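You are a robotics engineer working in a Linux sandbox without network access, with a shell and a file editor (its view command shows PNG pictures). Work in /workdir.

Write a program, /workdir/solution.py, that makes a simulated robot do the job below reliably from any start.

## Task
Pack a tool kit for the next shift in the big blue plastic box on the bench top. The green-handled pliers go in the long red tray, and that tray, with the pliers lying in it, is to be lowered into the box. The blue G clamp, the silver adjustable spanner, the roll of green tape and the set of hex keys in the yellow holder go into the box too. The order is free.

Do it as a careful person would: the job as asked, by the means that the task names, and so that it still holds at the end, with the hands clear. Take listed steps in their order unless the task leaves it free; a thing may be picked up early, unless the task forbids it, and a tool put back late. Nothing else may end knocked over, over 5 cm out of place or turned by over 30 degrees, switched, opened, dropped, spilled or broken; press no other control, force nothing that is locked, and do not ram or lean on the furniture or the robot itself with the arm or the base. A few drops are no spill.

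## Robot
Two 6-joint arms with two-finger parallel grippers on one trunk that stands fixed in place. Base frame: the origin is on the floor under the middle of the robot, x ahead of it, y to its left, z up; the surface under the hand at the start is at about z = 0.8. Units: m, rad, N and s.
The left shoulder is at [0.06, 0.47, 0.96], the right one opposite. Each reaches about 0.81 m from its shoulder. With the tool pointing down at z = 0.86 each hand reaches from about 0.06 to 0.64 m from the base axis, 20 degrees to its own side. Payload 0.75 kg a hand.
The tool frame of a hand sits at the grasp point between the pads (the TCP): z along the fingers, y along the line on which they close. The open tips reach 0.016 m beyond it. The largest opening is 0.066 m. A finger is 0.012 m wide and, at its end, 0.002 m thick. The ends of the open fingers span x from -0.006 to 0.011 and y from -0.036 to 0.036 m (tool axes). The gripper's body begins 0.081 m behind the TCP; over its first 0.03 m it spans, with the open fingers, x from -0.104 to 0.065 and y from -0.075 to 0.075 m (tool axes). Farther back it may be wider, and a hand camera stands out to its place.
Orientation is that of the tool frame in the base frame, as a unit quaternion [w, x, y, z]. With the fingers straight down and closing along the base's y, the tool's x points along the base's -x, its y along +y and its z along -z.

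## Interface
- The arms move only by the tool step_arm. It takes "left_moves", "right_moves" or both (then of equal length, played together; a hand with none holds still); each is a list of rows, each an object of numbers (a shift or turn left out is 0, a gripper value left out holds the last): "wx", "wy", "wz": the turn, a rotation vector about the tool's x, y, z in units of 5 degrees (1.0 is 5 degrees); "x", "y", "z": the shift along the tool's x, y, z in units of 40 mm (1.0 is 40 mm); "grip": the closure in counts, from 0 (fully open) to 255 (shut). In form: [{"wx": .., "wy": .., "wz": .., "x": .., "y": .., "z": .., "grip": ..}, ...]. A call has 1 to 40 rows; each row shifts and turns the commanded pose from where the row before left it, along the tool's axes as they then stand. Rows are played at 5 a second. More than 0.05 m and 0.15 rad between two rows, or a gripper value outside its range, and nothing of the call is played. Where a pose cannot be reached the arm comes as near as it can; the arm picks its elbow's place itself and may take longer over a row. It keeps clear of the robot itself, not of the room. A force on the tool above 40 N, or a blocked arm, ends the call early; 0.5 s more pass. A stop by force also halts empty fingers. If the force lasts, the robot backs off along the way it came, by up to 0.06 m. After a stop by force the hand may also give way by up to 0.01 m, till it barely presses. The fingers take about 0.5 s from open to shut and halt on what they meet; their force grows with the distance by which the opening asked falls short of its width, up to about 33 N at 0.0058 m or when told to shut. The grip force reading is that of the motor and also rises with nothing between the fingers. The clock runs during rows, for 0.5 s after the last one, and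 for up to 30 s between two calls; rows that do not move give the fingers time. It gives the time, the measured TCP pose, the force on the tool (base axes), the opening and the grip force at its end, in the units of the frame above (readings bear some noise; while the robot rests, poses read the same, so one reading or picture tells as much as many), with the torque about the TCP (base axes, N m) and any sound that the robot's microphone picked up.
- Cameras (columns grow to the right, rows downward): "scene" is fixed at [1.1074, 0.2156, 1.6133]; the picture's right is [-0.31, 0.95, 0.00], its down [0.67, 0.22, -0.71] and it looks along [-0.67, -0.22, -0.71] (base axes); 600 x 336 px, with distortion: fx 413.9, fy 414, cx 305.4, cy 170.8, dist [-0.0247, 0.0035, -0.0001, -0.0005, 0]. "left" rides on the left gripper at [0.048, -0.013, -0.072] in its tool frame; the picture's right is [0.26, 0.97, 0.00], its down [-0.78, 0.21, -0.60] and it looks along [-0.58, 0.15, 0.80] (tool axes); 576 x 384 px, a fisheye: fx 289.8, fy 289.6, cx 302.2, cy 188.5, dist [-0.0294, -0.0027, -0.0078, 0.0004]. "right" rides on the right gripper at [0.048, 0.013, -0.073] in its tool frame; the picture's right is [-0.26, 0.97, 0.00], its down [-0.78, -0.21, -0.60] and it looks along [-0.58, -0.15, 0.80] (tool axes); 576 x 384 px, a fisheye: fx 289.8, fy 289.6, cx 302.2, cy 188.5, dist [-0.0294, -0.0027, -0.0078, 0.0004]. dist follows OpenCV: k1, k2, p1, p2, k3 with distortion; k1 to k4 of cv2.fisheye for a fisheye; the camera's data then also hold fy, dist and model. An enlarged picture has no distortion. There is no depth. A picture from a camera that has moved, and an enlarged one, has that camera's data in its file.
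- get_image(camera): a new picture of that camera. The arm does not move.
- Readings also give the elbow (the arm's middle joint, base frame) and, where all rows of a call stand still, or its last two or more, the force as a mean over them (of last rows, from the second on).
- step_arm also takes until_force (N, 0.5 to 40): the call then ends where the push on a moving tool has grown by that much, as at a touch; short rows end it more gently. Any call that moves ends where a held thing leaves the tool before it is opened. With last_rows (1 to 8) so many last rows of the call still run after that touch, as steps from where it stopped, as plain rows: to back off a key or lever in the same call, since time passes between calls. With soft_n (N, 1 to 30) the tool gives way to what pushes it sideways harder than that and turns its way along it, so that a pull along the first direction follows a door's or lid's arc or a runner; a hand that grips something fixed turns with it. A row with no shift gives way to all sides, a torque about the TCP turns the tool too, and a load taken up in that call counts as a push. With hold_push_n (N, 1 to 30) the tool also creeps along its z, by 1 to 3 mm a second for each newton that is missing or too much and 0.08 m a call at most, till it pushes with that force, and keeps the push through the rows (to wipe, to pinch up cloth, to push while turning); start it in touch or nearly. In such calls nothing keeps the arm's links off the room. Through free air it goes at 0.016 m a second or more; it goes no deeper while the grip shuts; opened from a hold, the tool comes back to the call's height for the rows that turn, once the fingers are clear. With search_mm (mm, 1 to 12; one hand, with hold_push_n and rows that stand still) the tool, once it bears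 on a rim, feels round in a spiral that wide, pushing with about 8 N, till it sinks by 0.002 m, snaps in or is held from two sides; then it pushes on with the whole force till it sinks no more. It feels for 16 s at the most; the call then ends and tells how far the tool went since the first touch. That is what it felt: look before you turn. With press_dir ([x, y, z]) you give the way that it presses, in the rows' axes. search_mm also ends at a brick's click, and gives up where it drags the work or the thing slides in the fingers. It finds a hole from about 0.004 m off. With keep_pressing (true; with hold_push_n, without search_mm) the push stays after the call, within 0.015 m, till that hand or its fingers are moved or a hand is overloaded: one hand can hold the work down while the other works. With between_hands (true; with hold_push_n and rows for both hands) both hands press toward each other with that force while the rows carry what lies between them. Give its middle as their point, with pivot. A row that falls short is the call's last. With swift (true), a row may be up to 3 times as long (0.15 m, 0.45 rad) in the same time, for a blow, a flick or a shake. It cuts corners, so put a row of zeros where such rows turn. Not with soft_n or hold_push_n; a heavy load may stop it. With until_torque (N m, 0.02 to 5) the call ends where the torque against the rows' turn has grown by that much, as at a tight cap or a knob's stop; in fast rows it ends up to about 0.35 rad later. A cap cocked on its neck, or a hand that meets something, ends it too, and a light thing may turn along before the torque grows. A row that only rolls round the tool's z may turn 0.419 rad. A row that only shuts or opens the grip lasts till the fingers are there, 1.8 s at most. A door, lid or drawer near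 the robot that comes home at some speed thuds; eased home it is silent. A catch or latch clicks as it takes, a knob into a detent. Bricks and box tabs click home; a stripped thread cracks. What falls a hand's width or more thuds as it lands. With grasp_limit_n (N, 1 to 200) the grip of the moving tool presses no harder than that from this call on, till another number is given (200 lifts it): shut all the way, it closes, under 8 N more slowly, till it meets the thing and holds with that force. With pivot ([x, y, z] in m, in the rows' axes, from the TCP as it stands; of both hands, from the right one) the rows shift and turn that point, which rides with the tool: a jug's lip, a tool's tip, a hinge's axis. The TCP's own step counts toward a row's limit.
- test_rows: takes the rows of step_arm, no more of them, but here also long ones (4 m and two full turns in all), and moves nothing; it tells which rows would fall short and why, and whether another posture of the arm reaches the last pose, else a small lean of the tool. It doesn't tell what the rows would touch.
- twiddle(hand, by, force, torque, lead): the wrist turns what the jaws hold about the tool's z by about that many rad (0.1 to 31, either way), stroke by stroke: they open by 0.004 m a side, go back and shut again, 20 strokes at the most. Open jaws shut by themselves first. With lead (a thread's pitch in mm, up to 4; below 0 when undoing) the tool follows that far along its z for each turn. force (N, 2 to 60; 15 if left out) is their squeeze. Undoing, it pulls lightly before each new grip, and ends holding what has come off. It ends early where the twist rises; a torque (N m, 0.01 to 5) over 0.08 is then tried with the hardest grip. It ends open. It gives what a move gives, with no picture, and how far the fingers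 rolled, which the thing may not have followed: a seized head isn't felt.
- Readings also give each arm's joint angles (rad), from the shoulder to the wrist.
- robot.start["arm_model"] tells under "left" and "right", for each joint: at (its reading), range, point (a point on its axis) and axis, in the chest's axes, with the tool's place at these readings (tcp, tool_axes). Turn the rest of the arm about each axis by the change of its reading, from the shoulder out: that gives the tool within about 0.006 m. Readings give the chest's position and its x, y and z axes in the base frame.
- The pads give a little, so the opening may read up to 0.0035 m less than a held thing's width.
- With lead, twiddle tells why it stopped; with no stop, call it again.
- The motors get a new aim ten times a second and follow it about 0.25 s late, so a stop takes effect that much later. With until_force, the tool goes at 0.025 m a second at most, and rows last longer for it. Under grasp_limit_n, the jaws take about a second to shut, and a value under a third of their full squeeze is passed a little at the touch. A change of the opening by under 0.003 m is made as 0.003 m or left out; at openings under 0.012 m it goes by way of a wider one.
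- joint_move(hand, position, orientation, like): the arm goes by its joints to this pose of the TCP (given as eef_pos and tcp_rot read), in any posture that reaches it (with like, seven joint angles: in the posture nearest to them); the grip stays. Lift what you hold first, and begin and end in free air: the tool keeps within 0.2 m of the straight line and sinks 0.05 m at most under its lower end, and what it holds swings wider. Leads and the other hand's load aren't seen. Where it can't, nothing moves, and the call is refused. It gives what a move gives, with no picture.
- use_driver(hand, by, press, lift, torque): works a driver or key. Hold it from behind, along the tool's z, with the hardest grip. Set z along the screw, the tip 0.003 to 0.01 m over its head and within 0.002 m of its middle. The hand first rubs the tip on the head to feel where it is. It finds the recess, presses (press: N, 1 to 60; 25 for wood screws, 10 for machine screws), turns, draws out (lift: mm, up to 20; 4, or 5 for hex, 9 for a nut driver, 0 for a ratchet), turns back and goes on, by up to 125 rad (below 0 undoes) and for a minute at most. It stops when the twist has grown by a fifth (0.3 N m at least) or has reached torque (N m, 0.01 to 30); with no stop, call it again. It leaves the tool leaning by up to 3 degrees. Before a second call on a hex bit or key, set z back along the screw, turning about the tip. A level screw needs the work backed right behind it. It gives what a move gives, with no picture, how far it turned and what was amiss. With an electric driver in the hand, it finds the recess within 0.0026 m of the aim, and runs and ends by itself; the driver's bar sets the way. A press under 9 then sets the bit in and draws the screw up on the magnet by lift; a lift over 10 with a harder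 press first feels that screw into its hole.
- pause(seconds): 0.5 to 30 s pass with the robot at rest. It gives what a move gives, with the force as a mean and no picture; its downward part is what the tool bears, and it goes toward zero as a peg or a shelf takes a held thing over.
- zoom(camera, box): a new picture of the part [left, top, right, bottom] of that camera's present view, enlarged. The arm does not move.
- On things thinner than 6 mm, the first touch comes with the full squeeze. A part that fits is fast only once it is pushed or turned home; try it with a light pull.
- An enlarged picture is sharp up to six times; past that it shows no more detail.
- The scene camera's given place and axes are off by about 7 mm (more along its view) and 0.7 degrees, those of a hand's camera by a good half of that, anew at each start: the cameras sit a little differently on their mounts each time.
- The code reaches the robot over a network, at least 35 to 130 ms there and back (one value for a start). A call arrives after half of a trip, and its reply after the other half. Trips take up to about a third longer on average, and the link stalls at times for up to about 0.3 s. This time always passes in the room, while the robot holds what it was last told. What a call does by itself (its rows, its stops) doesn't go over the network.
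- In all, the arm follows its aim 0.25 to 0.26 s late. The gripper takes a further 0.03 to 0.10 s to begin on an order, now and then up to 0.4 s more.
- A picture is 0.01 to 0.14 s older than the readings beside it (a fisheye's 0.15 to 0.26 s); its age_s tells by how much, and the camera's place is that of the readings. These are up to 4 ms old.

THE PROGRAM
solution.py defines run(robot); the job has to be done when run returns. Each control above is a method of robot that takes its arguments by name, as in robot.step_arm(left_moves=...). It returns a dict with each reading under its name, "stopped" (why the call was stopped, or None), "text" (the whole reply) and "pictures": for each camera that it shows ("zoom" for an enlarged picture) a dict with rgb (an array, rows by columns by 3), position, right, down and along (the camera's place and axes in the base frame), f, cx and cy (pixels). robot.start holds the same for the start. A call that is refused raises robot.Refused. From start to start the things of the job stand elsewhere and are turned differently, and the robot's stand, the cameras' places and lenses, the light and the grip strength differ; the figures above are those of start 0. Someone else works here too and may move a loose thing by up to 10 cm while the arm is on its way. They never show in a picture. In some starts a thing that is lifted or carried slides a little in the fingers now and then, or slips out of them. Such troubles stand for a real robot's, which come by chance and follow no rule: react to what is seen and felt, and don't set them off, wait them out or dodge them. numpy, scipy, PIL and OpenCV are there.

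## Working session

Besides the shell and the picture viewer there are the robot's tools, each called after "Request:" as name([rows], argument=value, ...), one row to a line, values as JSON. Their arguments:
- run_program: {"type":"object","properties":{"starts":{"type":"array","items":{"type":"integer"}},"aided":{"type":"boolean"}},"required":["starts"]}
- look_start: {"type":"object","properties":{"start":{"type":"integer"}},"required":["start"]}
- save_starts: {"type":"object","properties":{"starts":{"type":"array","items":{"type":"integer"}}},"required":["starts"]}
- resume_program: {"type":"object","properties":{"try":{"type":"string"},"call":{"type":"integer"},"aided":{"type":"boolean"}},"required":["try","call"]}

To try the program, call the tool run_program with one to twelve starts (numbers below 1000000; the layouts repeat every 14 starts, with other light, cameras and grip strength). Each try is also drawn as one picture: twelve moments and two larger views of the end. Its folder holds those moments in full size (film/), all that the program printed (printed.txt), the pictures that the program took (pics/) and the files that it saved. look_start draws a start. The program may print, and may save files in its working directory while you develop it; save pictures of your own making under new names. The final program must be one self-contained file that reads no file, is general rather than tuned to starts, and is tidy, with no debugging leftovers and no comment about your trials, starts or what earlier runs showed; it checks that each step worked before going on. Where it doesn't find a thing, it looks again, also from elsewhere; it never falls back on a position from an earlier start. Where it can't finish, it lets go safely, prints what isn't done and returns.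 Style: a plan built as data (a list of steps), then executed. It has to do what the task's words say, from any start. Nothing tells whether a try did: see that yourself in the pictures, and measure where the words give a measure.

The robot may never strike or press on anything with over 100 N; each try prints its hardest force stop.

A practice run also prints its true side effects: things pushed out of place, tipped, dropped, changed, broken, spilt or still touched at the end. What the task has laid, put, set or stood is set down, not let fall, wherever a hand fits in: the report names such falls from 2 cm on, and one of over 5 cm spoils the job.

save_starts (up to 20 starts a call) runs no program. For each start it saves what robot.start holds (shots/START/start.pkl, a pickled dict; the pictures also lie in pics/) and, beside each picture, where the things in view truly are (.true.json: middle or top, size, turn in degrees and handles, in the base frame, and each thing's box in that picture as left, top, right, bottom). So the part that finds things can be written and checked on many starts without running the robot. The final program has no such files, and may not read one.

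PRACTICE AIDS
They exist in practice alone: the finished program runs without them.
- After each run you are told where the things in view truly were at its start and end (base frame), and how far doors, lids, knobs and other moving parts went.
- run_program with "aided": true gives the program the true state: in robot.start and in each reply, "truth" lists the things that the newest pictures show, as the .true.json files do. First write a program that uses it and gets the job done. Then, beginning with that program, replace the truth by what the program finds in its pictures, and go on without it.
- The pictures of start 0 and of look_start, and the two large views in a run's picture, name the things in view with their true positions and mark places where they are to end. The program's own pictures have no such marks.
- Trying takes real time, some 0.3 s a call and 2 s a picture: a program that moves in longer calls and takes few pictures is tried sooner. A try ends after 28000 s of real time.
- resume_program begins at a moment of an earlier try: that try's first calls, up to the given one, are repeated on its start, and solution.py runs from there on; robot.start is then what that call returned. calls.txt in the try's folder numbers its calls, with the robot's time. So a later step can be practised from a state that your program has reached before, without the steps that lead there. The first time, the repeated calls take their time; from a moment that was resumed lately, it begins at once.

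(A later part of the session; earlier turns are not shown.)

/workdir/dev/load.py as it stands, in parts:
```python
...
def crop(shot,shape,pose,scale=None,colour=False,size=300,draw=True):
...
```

View /workdir/runs/056_start146/film.png

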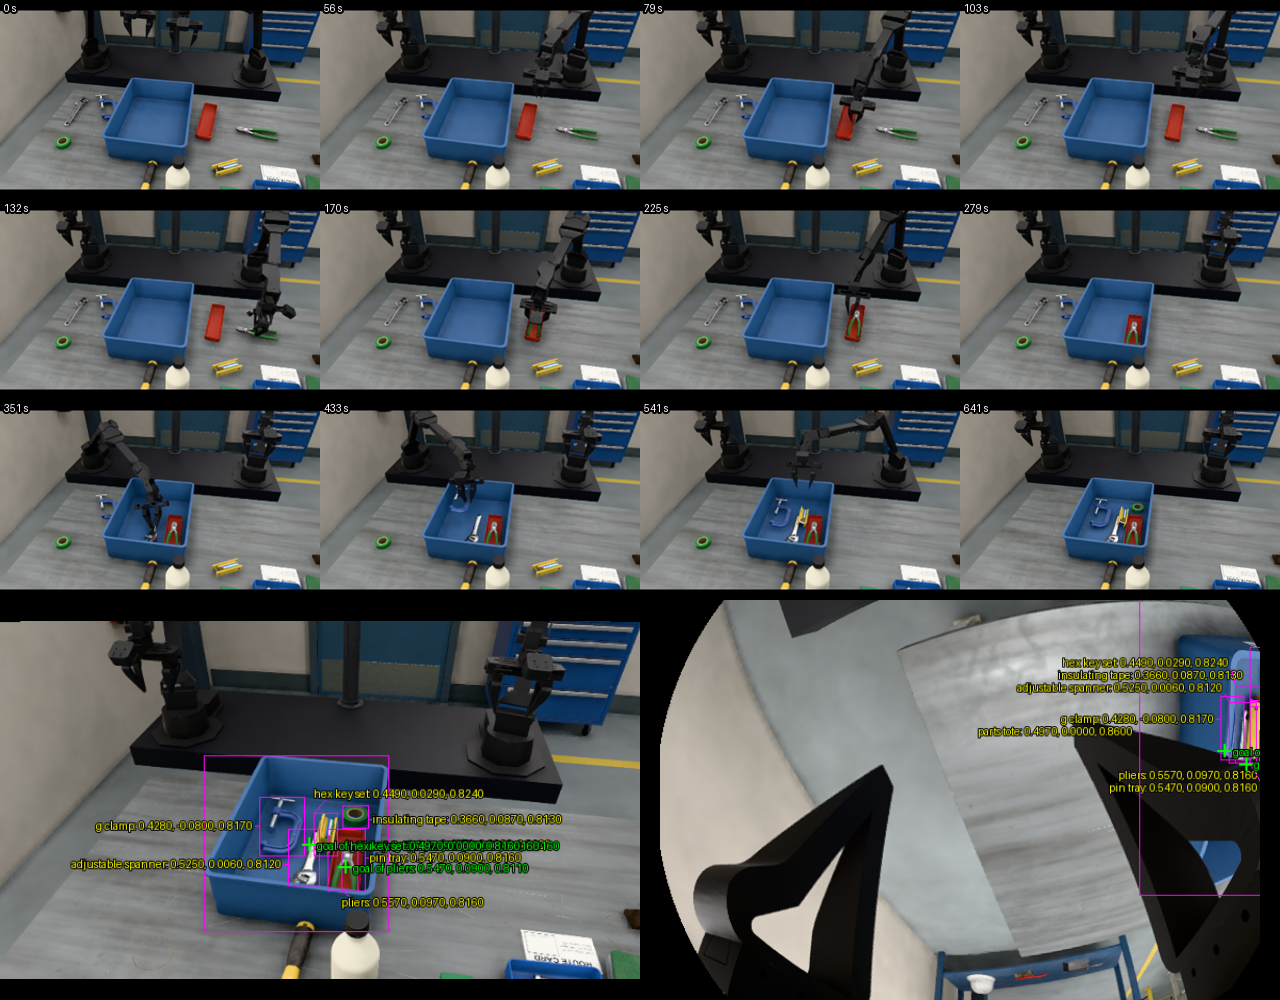

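View /workdir/runs/056_start141/film.png

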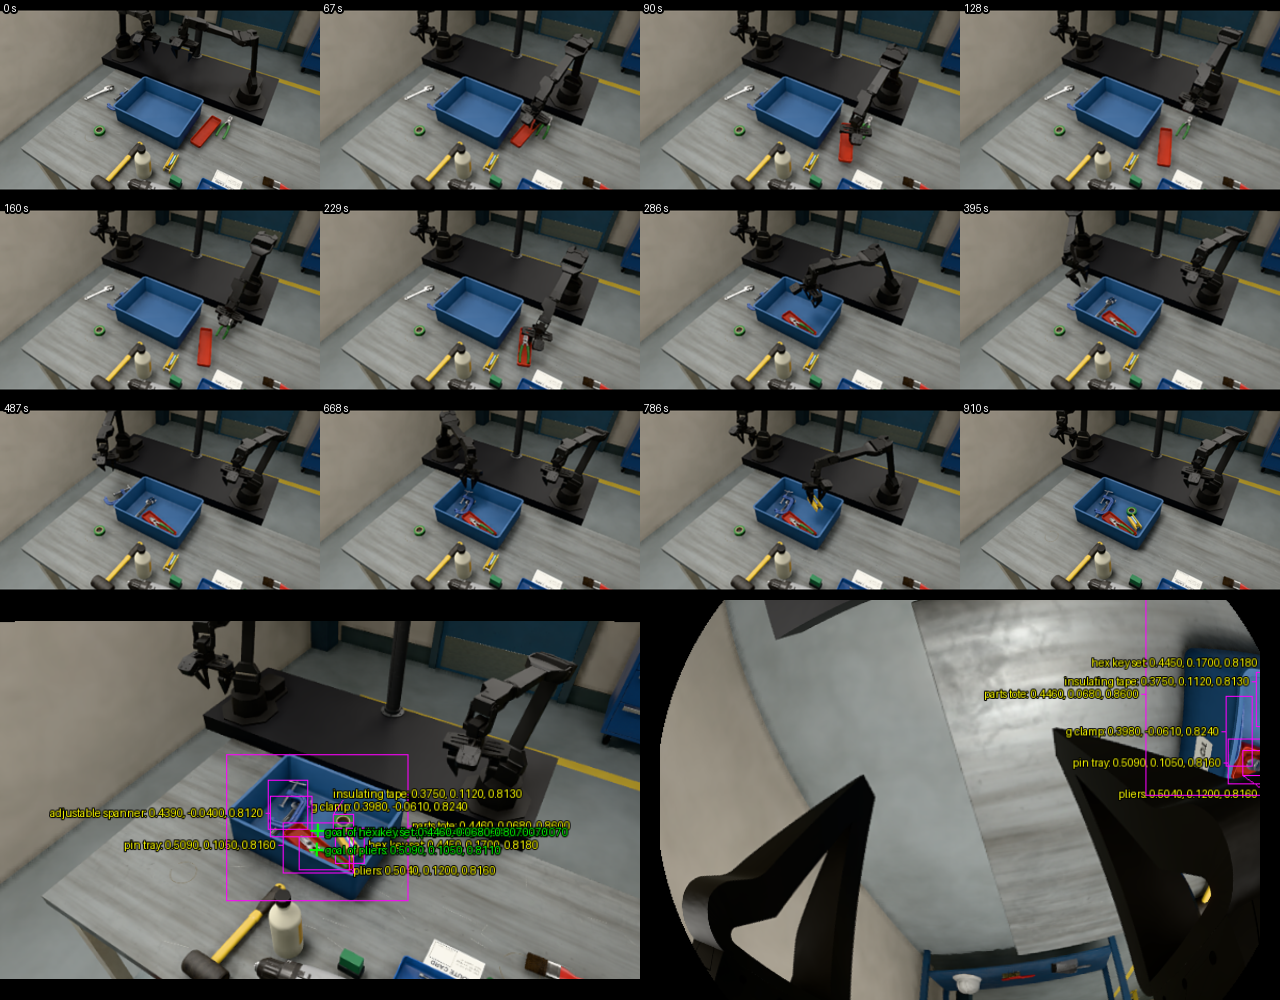

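Request:
run_program(starts=[212,213,214,215,216,217,218,219,220,221,222,223], aided=false)

```text
start 212: the program ran to its end; ended at 606 s after 407 calls; force stops 0; side effects: none; picture: runs/057_start212/film.png
truly, at the start (base frame, m): pliers middle [0.349, 0.451, 0.808], turned 26.0 degrees; pin tray middle [0.456, 0.314, 0.812], turned 7.0 degrees; parts tote middle [0.48, 0.0, 0.86], turned -90.0 degrees; g clamp middle [0.453, -0.276, 0.813], turned -24.0 degrees; adjustable spanner middle [0.402, -0.443, 0.808], turned -26.0 degrees; insulating tape middle [0.622, -0.382, 0.809], turned -172.0 degrees; hex key set middle [0.664, 0.295, 0.814], turned 106.0 degrees
truly, at the end (base frame, m): pliers middle [0.506, 0.109, 0.816], turned 180.0 degrees; pin tray middle [0.491, 0.102, 0.816], turned -180.0 degrees; parts tote middle [0.48, 0.0, 0.86], turned -90.0 degrees; g clamp middle [0.338, -0.039, 0.817], turned -87.0 degrees; adjustable spanner middle [0.516, -0.068, 0.812], turned -14.0 degrees; insulating tape middle [0.408, 0.025, 0.813], turned -111.0 degrees; hex key set middle [0.505, 0.014, 0.818], turned 150.0 degrees
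The kit is packed.

start 213: the program ran to its end; ended at 545 s after 371 calls; force stops 0; side effects: none; picture: runs/057_start213/film.png
truly, at the start (base frame, m): pliers middle [0.453, 0.511, 0.808], turned -101.0 degrees; pin tray middle [0.419, 0.267, 0.812], turned 175.0 degrees; parts tote middle [0.439, 0.011, 0.86], turned -83.0 degrees; g clamp middle [0.476, -0.253, 0.813], turned 174.0 degrees; adjustable spanner middle [0.482, -0.469, 0.808], turned -8.0 degrees; insulating tape middle [0.684, -0.221, 0.809], turned -117.0 degrees; hex key set middle [0.695, 0.325, 0.814], turned -23.0 degrees
truly, at the end (base frame, m): pliers middle [0.475, 0.108, 0.816], turned -173.0 degrees; pin tray middle [0.464, 0.099, 0.816], turned -173.0 degrees; parts tote middle [0.439, 0.011, 0.86], turned -83.0 degrees; g clamp middle [0.325, 0.002, 0.817], turned -83.0 degrees; adjustable spanner middle [0.486, -0.06, 0.812], turned 172.0 degrees; insulating tape middle [0.449, 0.01, 0.813], turned -87.0 degrees; hex key set middle [0.537, 0.01, 0.818], turned -53.0 degrees
The kit is packed.

start 214: the program ran to its end; ended at 715 s after 468 calls; force stops 0; side effects: none; picture: runs/057_start214/film.png
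truly, at the start (base frame, m): pliers middle [0.422, 0.413, 0.808], turned 179.0 degrees; pin tray middle [0.458, 0.309, 0.812], turned 4.0 degrees; parts tote middle [0.505, 0.05, 0.86], turned -90.0 degrees; g clamp middle [0.349, -0.182, 0.813], turned -7.0 degrees; adjustable spanner middle [0.39, -0.395, 0.808], turned 16.0 degrees; insulating tape middle [0.74, -0.279, 0.809], turned -41.0 degrees; hex key set middle [0.684, 0.315, 0.814], turned 28.0 degrees
truly, at the end (base frame, m): pliers middle [0.461, 0.134, 0.816], turned 0.0 degrees; pin tray middle [0.472, 0.142, 0.816], turned 179.0 degrees; parts tote middle [0.505, 0.05, 0.86], turned -90.0 degrees; g clamp middle [0.426, -0.029, 0.82], turned 0.0 degrees; adjustable spanner middle [0.416, 0.011, 0.812], turned 44.0 degrees; insulating tape middle [0.36, 0.052, 0.813], turned 99.0 degrees; hex key set middle [0.565, 0.051, 0.818], turned -15.0 degrees
Trouble: the clamp did not show where expected.
The kit is packed.

start 215: the program ran to its end; ended at 666 s after 460 calls; force stops 0; side effects: none; picture: runs/057_start215/film.png
truly, at the start (base frame, m): pliers middle [0.443, 0.501, 0.808], turned -109.0 degrees; pin tray middle [0.377, 0.279, 0.812], turned -10.0 degrees; parts tote middle [0.44, 0.028, 0.86], turned -90.0 degrees; g clamp middle [0.33, -0.222, 0.813], turned 6.0 degrees; adjustable spanner middle [0.372, -0.429, 0.808], turned -20.0 degrees; insulating tape middle [0.637, -0.207, 0.809], turned -144.0 degrees; hex key set middle [0.584, 0.317, 0.814], turned -167.0 degrees
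truly, at the end (base frame, m): pliers middle [0.37, 0.12, 0.816], turned 3.0 degrees; pin tray middle [0.383, 0.127, 0.816], turned -179.0 degrees; parts tote middle [0.44, 0.027, 0.86], turned -90.0 degrees; g clamp middle [0.357, -0.053, 0.817], turned 1.0 degrees; adjustable spanner middle [0.352, 0.041, 0.812], turned 15.0 degrees; insulating tape middle [0.501, -0.018, 0.813], turned 171.0 degrees; hex key set middle [0.522, 0.048, 0.818], turned 166.0 degrees
truly, parts that move: emergency stop slides from 0 (shut) to 8 (open) mm: -0 at the start, -0 to -0 on the way, -0 at the end
The kit is packed.

start 216: the program ran to its end; ended at 651 s after 424 calls; force stops 0; side effects: none; picture: runs/057_start216/film.png
truly, at the start (base frame, m): pliers middle [0.458, 0.446, 0.808], turned -95.0 degrees; pin tray middle [0.43, 0.231, 0.812], turned -8.0 degrees; parts tote middle [0.497, 0.0, 0.86], turned -90.0 degrees; g clamp middle [0.4, -0.261, 0.813], turned 27.0 degrees; adjustable spanner middle [0.455, -0.399, 0.808], turned -179.0 degrees; insulating tape middle [0.66, -0.356, 0.809], turned -31.0 degrees; hex key set middle [0.68, 0.307, 0.814], turned -63.0 degrees
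truly, at the end (base frame, m): pliers middle [0.548, 0.09, 0.816], turned -180.0 degrees; pin tray middle [0.538, 0.083, 0.816], turned 0.0 degrees; parts tote middle [0.497, 0.0, 0.86], turned -90.0 degrees; g clamp middle [0.414, -0.082, 0.817], turned 0.0 degrees; adjustable spanner middle [0.547, -0.008, 0.812], turned 0.0 degrees; insulating tape middle [0.462, 0.009, 0.82], turned 44.0 degrees; hex key set middle [0.38, 0.008, 0.818], turned -118.0 degrees
The kit is packed.

start 217: the program ran to its end; ended at 636 s after 437 calls; force stops 0; side effects: none; picture: runs/057_start217/film.png
truly, at the start (base frame, m): pliers middle [0.338, 0.546, 0.808], turned -38.0 degrees; pin tray middle [0.375, 0.329, 0.812], turned -2.0 degrees; parts tote middle [0.444, 0.05, 0.86], turned -90.0 degrees; g clamp middle [0.315, -0.223, 0.813], turned -159.0 degrees; adjustable spanner middle [0.548, -0.347, 0.808], turned -16.0 degrees; insulating tape middle [0.665, -0.242, 0.809], turned -81.0 degrees; hex key set middle [0.594, 0.37, 0.814], turned -47.0 degrees
truly, at the end (base frame, m): pliers middle [0.586, 0.038, 0.816], turned 90.0 degrees; pin tray middle [0.579, 0.051, 0.816], turned -90.0 degrees; parts tote middle [0.444, 0.05, 0.86], turned -90.0 degrees; g clamp middle [0.308, 0.01, 0.817], turned -88.0 degrees; adjustable spanner middle [0.448, 0.034, 0.812], turned 61.0 degrees; insulating tape middle [0.384, 0.063, 0.813], turned -89.0 degrees; hex key set middle [0.382, 0.131, 0.818], turned 28.0 degrees
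Trouble: the hex keys did not show where expected.
The kit is packed.

start 218: the program ran to its end; ended at 568 s after 384 calls; force stops 0; side effects: none; picture: runs/057_start218/film.png
truly, at the start (base frame, m): pliers middle [0.401, 0.509, 0.808], turned 180.0 degrees; pin tray middle [0.435, 0.329, 0.812], turned -91.0 degrees; parts tote middle [0.45, -0.01, 0.86], turned -99.0 degrees; g clamp middle [0.547, -0.285, 0.813], turned 157.0 degrees; adjustable spanner middle [0.541, -0.437, 0.808], turned 177.0 degrees; insulating tape middle [0.754, -0.375, 0.809], turned -130.0 degrees; hex key set middle [0.65, 0.38, 0.814], turned -34.0 degrees
truly, at the end (base frame, m): pliers middle [0.455, 0.1, 0.816], turned 171.0 degrees; pin tray middle [0.442, 0.093, 0.816], turned -9.0 degrees; parts tote middle [0.45, -0.01, 0.86], turned -99.0 degrees; g clamp middle [0.311, -0.028, 0.817], turned -96.0 degrees; adjustable spanner middle [0.467, -0.037, 0.812], turned -145.0 degrees; insulating tape middle [0.59, -0.056, 0.813], turned -97.0 degrees; hex key set middle [0.418, 0.018, 0.818], turned 5.0 degrees
truly, parts that move: line stop button slides from 0 (shut) to 6 (open) mm: -0 at the start, -0 to -0 on the way, -0 at the end; emergency stop slides from 0 (shut) to 8 (open) mm: -0 at the start, -0 to -0 on the way, -0 at the end
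The kit is packed.

start 219: the program ran to its end; ended at 706 s after 496 calls; force stops 0; side effects: none; picture: runs/057_start219/film.png
truly, at the start (base frame, m): pliers middle [0.317, 0.561, 0.808], turned -177.0 degrees; pin tray middle [0.497, 0.328, 0.812], turned -177.0 degrees; parts tote middle [0.358, 0.057, 0.86], turned 178.0 degrees; g clamp middle [0.357, -0.261, 0.813], turned -179.0 degrees; adjustable spanner middle [0.315, -0.371, 0.808], turned 179.0 degrees; insulating tape middle [0.612, -0.1, 0.809], turned -167.0 degrees; hex key set middle [0.526, 0.421, 0.814], turned -27.0 degrees; oil bottle cap middle [0.72, 0.182, 1.003], turned -90.0 degrees
truly, at the end (base frame, m): pliers middle [0.348, 0.183, 0.816], turned -2.0 degrees; pin tray middle [0.361, 0.19, 0.816], turned -3.0 degrees; parts tote middle [0.358, 0.057, 0.86], turned 178.0 degrees; g clamp middle [0.284, 0.01, 0.817], turned -91.0 degrees; adjustable spanner middle [0.381, -0.018, 0.812], turned -106.0 degrees; insulating tape middle [0.453, 0.006, 0.813], turned 165.0 degrees; hex key set middle [0.373, 0.104, 0.818], turned 13.0 degrees; route card middle [0.625, 0.5, 0.801], turned -90.0 degrees
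truly, parts that move: emergency stop slides from 0 (shut) to 8 (open) mm: -0 at the start, -0 to -0 on the way, -0 at the end
Trouble: the tray slipped out of the fingers.
The kit is packed.

start 220: the program ran to its end; ended at 696 s after 484 calls; force stops 0; side effects: none; picture: runs/057_start220/film.png
truly, at the start (base frame, m): pliers middle [0.373, 0.433, 0.808], turned 167.0 degrees; pin tray middle [0.435, 0.293, 0.812], turned -179.0 degrees; parts tote middle [0.49, 0.05, 0.86], turned -90.0 degrees; g clamp middle [0.408, -0.197, 0.813], turned 10.0 degrees; adjustable spanner middle [0.376, -0.387, 0.808], turned -32.0 degrees; insulating tape middle [0.652, -0.157, 0.809], turned 179.0 degrees; hex key set middle [0.689, 0.27, 0.814], turned -3.0 degrees
truly, at the end (base frame, m): pliers middle [0.431, 0.127, 0.816], turned 0.0 degrees; pin tray middle [0.444, 0.134, 0.816], turned 0.0 degrees; parts tote middle [0.49, 0.05, 0.86], turned -90.0 degrees; g clamp middle [0.409, -0.031, 0.822], turned 0.0 degrees; adjustable spanner middle [0.433, -0.015, 0.812], turned 3.0 degrees; insulating tape middle [0.394, 0.064, 0.813], turned -132.0 degrees; hex key set middle [0.546, 0.04, 0.818], turned -62.0 degrees
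The kit is packed.

start 221: the program ran to its end; ended at 667 s after 466 calls; force stops 0; side effects: none; picture: runs/057_start221/film.png
truly, at the start (base frame, m): pliers middle [0.379, 0.43, 0.808], turned 58.0 degrees; pin tray middle [0.383, 0.212, 0.812], turned -169.0 degrees; parts tote middle [0.408, -0.106, 0.86], turned -84.0 degrees; g clamp middle [0.389, -0.356, 0.813], turned 4.0 degrees; adjustable spanner middle [0.42, -0.477, 0.808], turned 0.0 degrees; insulating tape middle [0.718, -0.353, 0.809], turned -175.0 degrees; hex key set middle [0.648, 0.149, 0.814], turned 104.0 degrees
truly, at the end (base frame, m): pliers middle [0.271, -0.118, 0.816], turned 94.0 degrees; pin tray middle [0.262, -0.112, 0.816], turned 96.0 degrees; parts tote middle [0.408, -0.106, 0.86], turned -84.0 degrees; g clamp middle [0.488, -0.164, 0.817], turned 6.0 degrees; adjustable spanner middle [0.454, -0.07, 0.812], turned 50.0 degrees; insulating tape middle [0.349, -0.023, 0.813], turned -96.0 degrees; hex key set middle [0.342, -0.149, 0.818], turned 82.0 degrees
The kit is packed.

start 222: the program ran to its end; ended at 604 s after 382 calls; force stops 0; side effects: none; picture: runs/057_start222/film.png
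truly, at the start (base frame, m): pliers middle [0.498, 0.403, 0.808], turned 31.0 degrees; pin tray middle [0.447, 0.264, 0.812], turned -166.0 degrees; parts tote middle [0.44, -0.019, 0.86], turned -90.0 degrees; g clamp middle [0.4, -0.309, 0.813], turned 0.0 degrees; adjustable spanner middle [0.405, -0.411, 0.808], turned 6.0 degrees; insulating tape middle [0.66, -0.343, 0.809], turned 72.0 degrees; hex key set middle [0.631, 0.296, 0.814], turned -112.0 degrees
truly, at the end (base frame, m): pliers middle [0.406, 0.068, 0.816], turned -1.0 degrees; pin tray middle [0.418, 0.075, 0.816], turned 0.0 degrees; parts tote middle [0.44, -0.019, 0.86], turned -90.0 degrees; g clamp middle [0.374, -0.087, 0.817], turned -1.0 degrees; adjustable spanner middle [0.504, 0.005, 0.812], turned -180.0 degrees; insulating tape middle [0.524, -0.088, 0.813], turned 18.0 degrees; hex key set middle [0.332, -0.008, 0.818], turned 180.0 degrees
Trouble: the pliers did not show where expected.
The kit is packed.

start 223: the program ran to its end; ended at 648 s after 454 calls; force stops 0; side effects: none; picture: runs/057_start223/film.png
truly, at the start (base frame, m): pliers middle [0.521, 0.412, 0.808], turned 128.0 degrees; pin tray middle [0.519, 0.273, 0.812], turned 1.0 degrees; parts tote middle [0.473, 0.001, 0.86], turned 4.0 degrees; g clamp middle [0.481, -0.287, 0.813], turned -173.0 degrees; adjustable spanner middle [0.398, -0.418, 0.808], turned -164.0 degrees; insulating tape middle [0.704, -0.208, 0.809], turned 44.0 degrees; hex key set middle [0.722, 0.328, 0.814], turned -6.0 degrees
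truly, at the end (base frame, m): pliers middle [0.466, 0.141, 0.816], turned -175.0 degrees; pin tray middle [0.455, 0.133, 0.816], turned 4.0 degrees; parts tote middle [0.473, 0.001, 0.86], turned 4.0 degrees; g clamp middle [0.403, -0.07, 0.822], turned -88.0 degrees; adjustable spanner middle [0.429, -0.064, 0.813], turned -86.0 degrees; insulating tape middle [0.56, -0.03, 0.813], turned 37.0 degrees; hex key set middle [0.483, 0.026, 0.818], turned -86.0 degrees
The kit is packed.
```

```bash
cd /workdir/runs && python - <<'E'
import glob
from PIL import Image, ImageDraw
ds=sorted(glob.glob('057_start*'))
W,H=426,300
M=Image.new('RGB',(W*4,H*3))
for i,d in enumerate(ds):
    f=sorted(glob.glob(d+'/film/*.png'))[-1]
    im=Image.open(f).convert('RGB'); w,h=im.size
    c=im.crop((int(w*.25),int(h*.12),int(w*.75),int(h*.12)+int(w*.5*H/W))).resize((W,H),Image.LANCZOS)
    ImageDraw.Draw(c).text((4,4),d,fill='yellow')
    M.paste(c,((i%4)*W,(i//4)*H))
M.save('/workdir/dev/ends_057.png'); print(im.size)
E
md5sum /workdir/solution.py 057_start219/solution.py; sed -n 1,3p 057_start219/calls.txt; grep -n -i "left\b.*leaves\|slip\|left the" 057_start219/calls.txt | head
```

```text
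(640, 400)
e77fd055c747834fad283d922c8533e6  /workdir/solution.py
e77fd055c747834fad283d922c8533e6  057_start219/solution.py
1 6.0 s step_arm
2 8.6 s step_arm
3 8.7 s zoom
```

View /workdir/dev/ends_057.png

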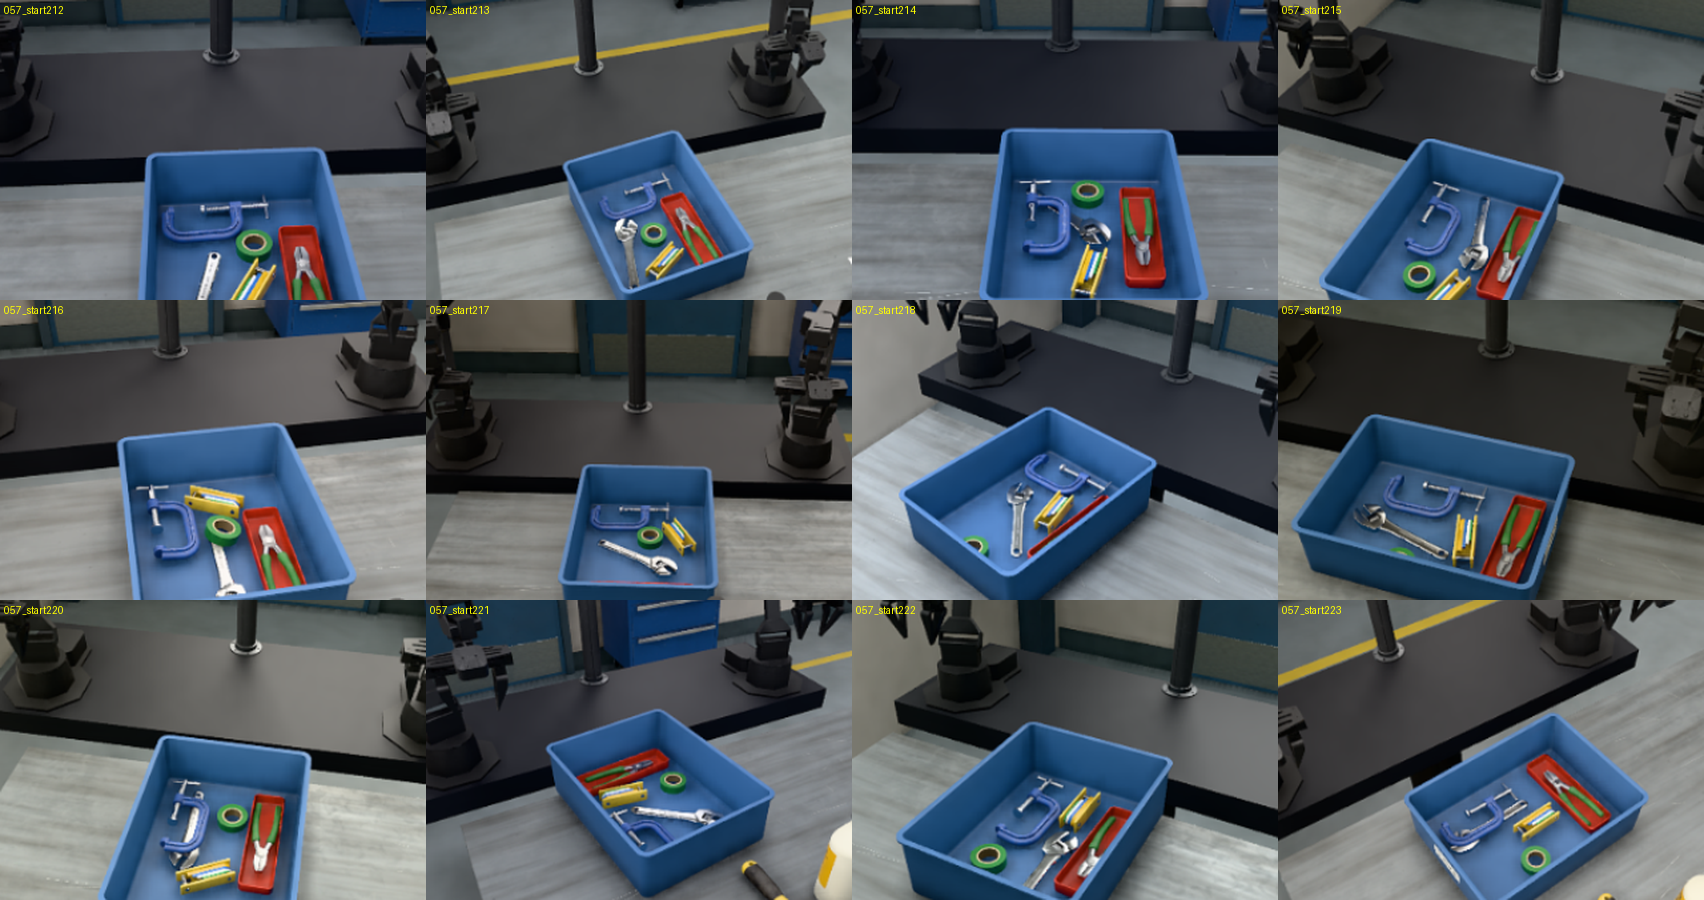

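View /workdir/runs/057_start219/film.png

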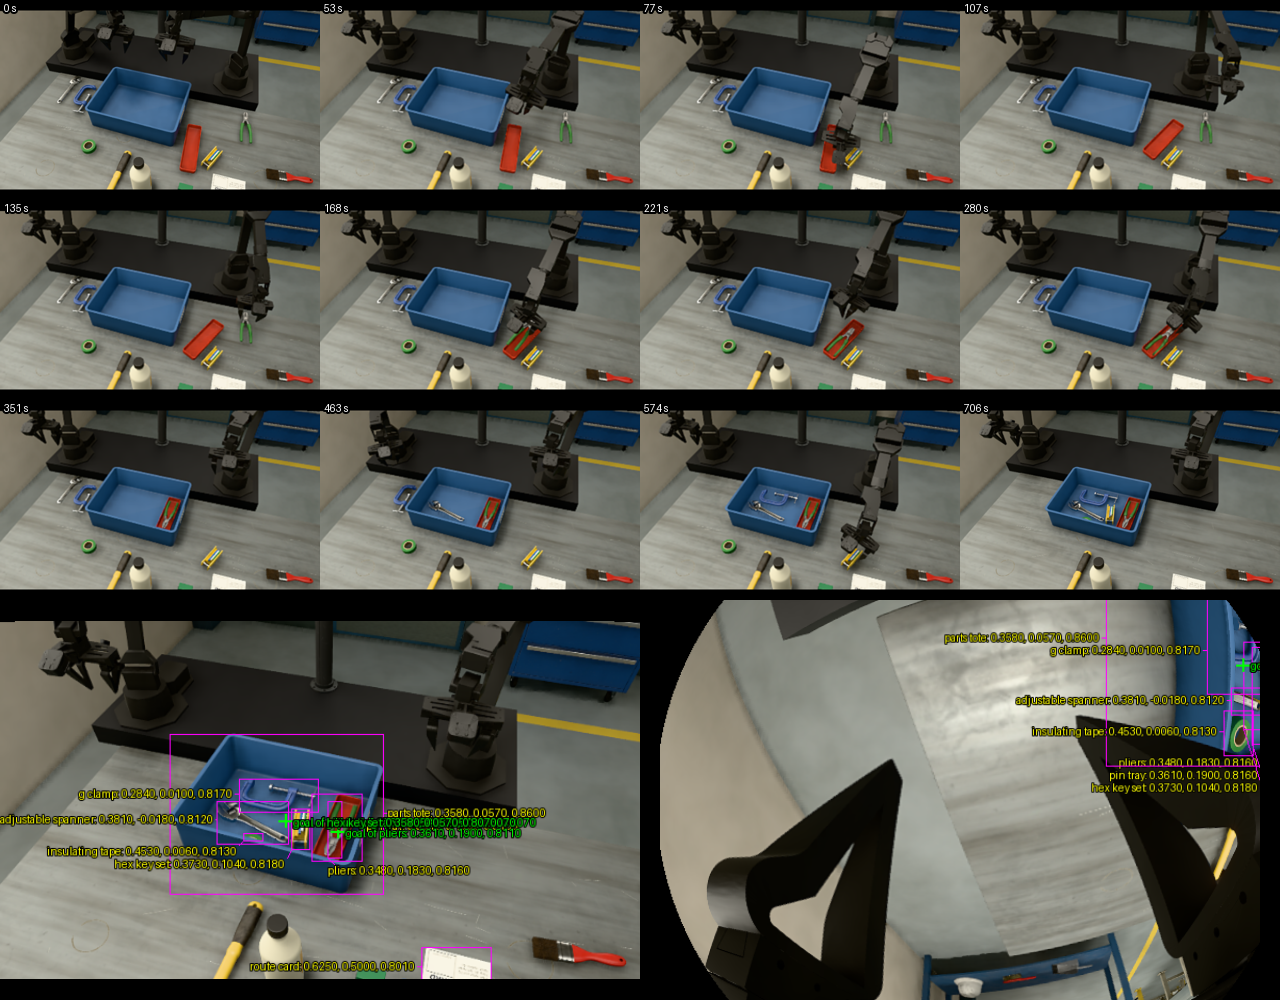

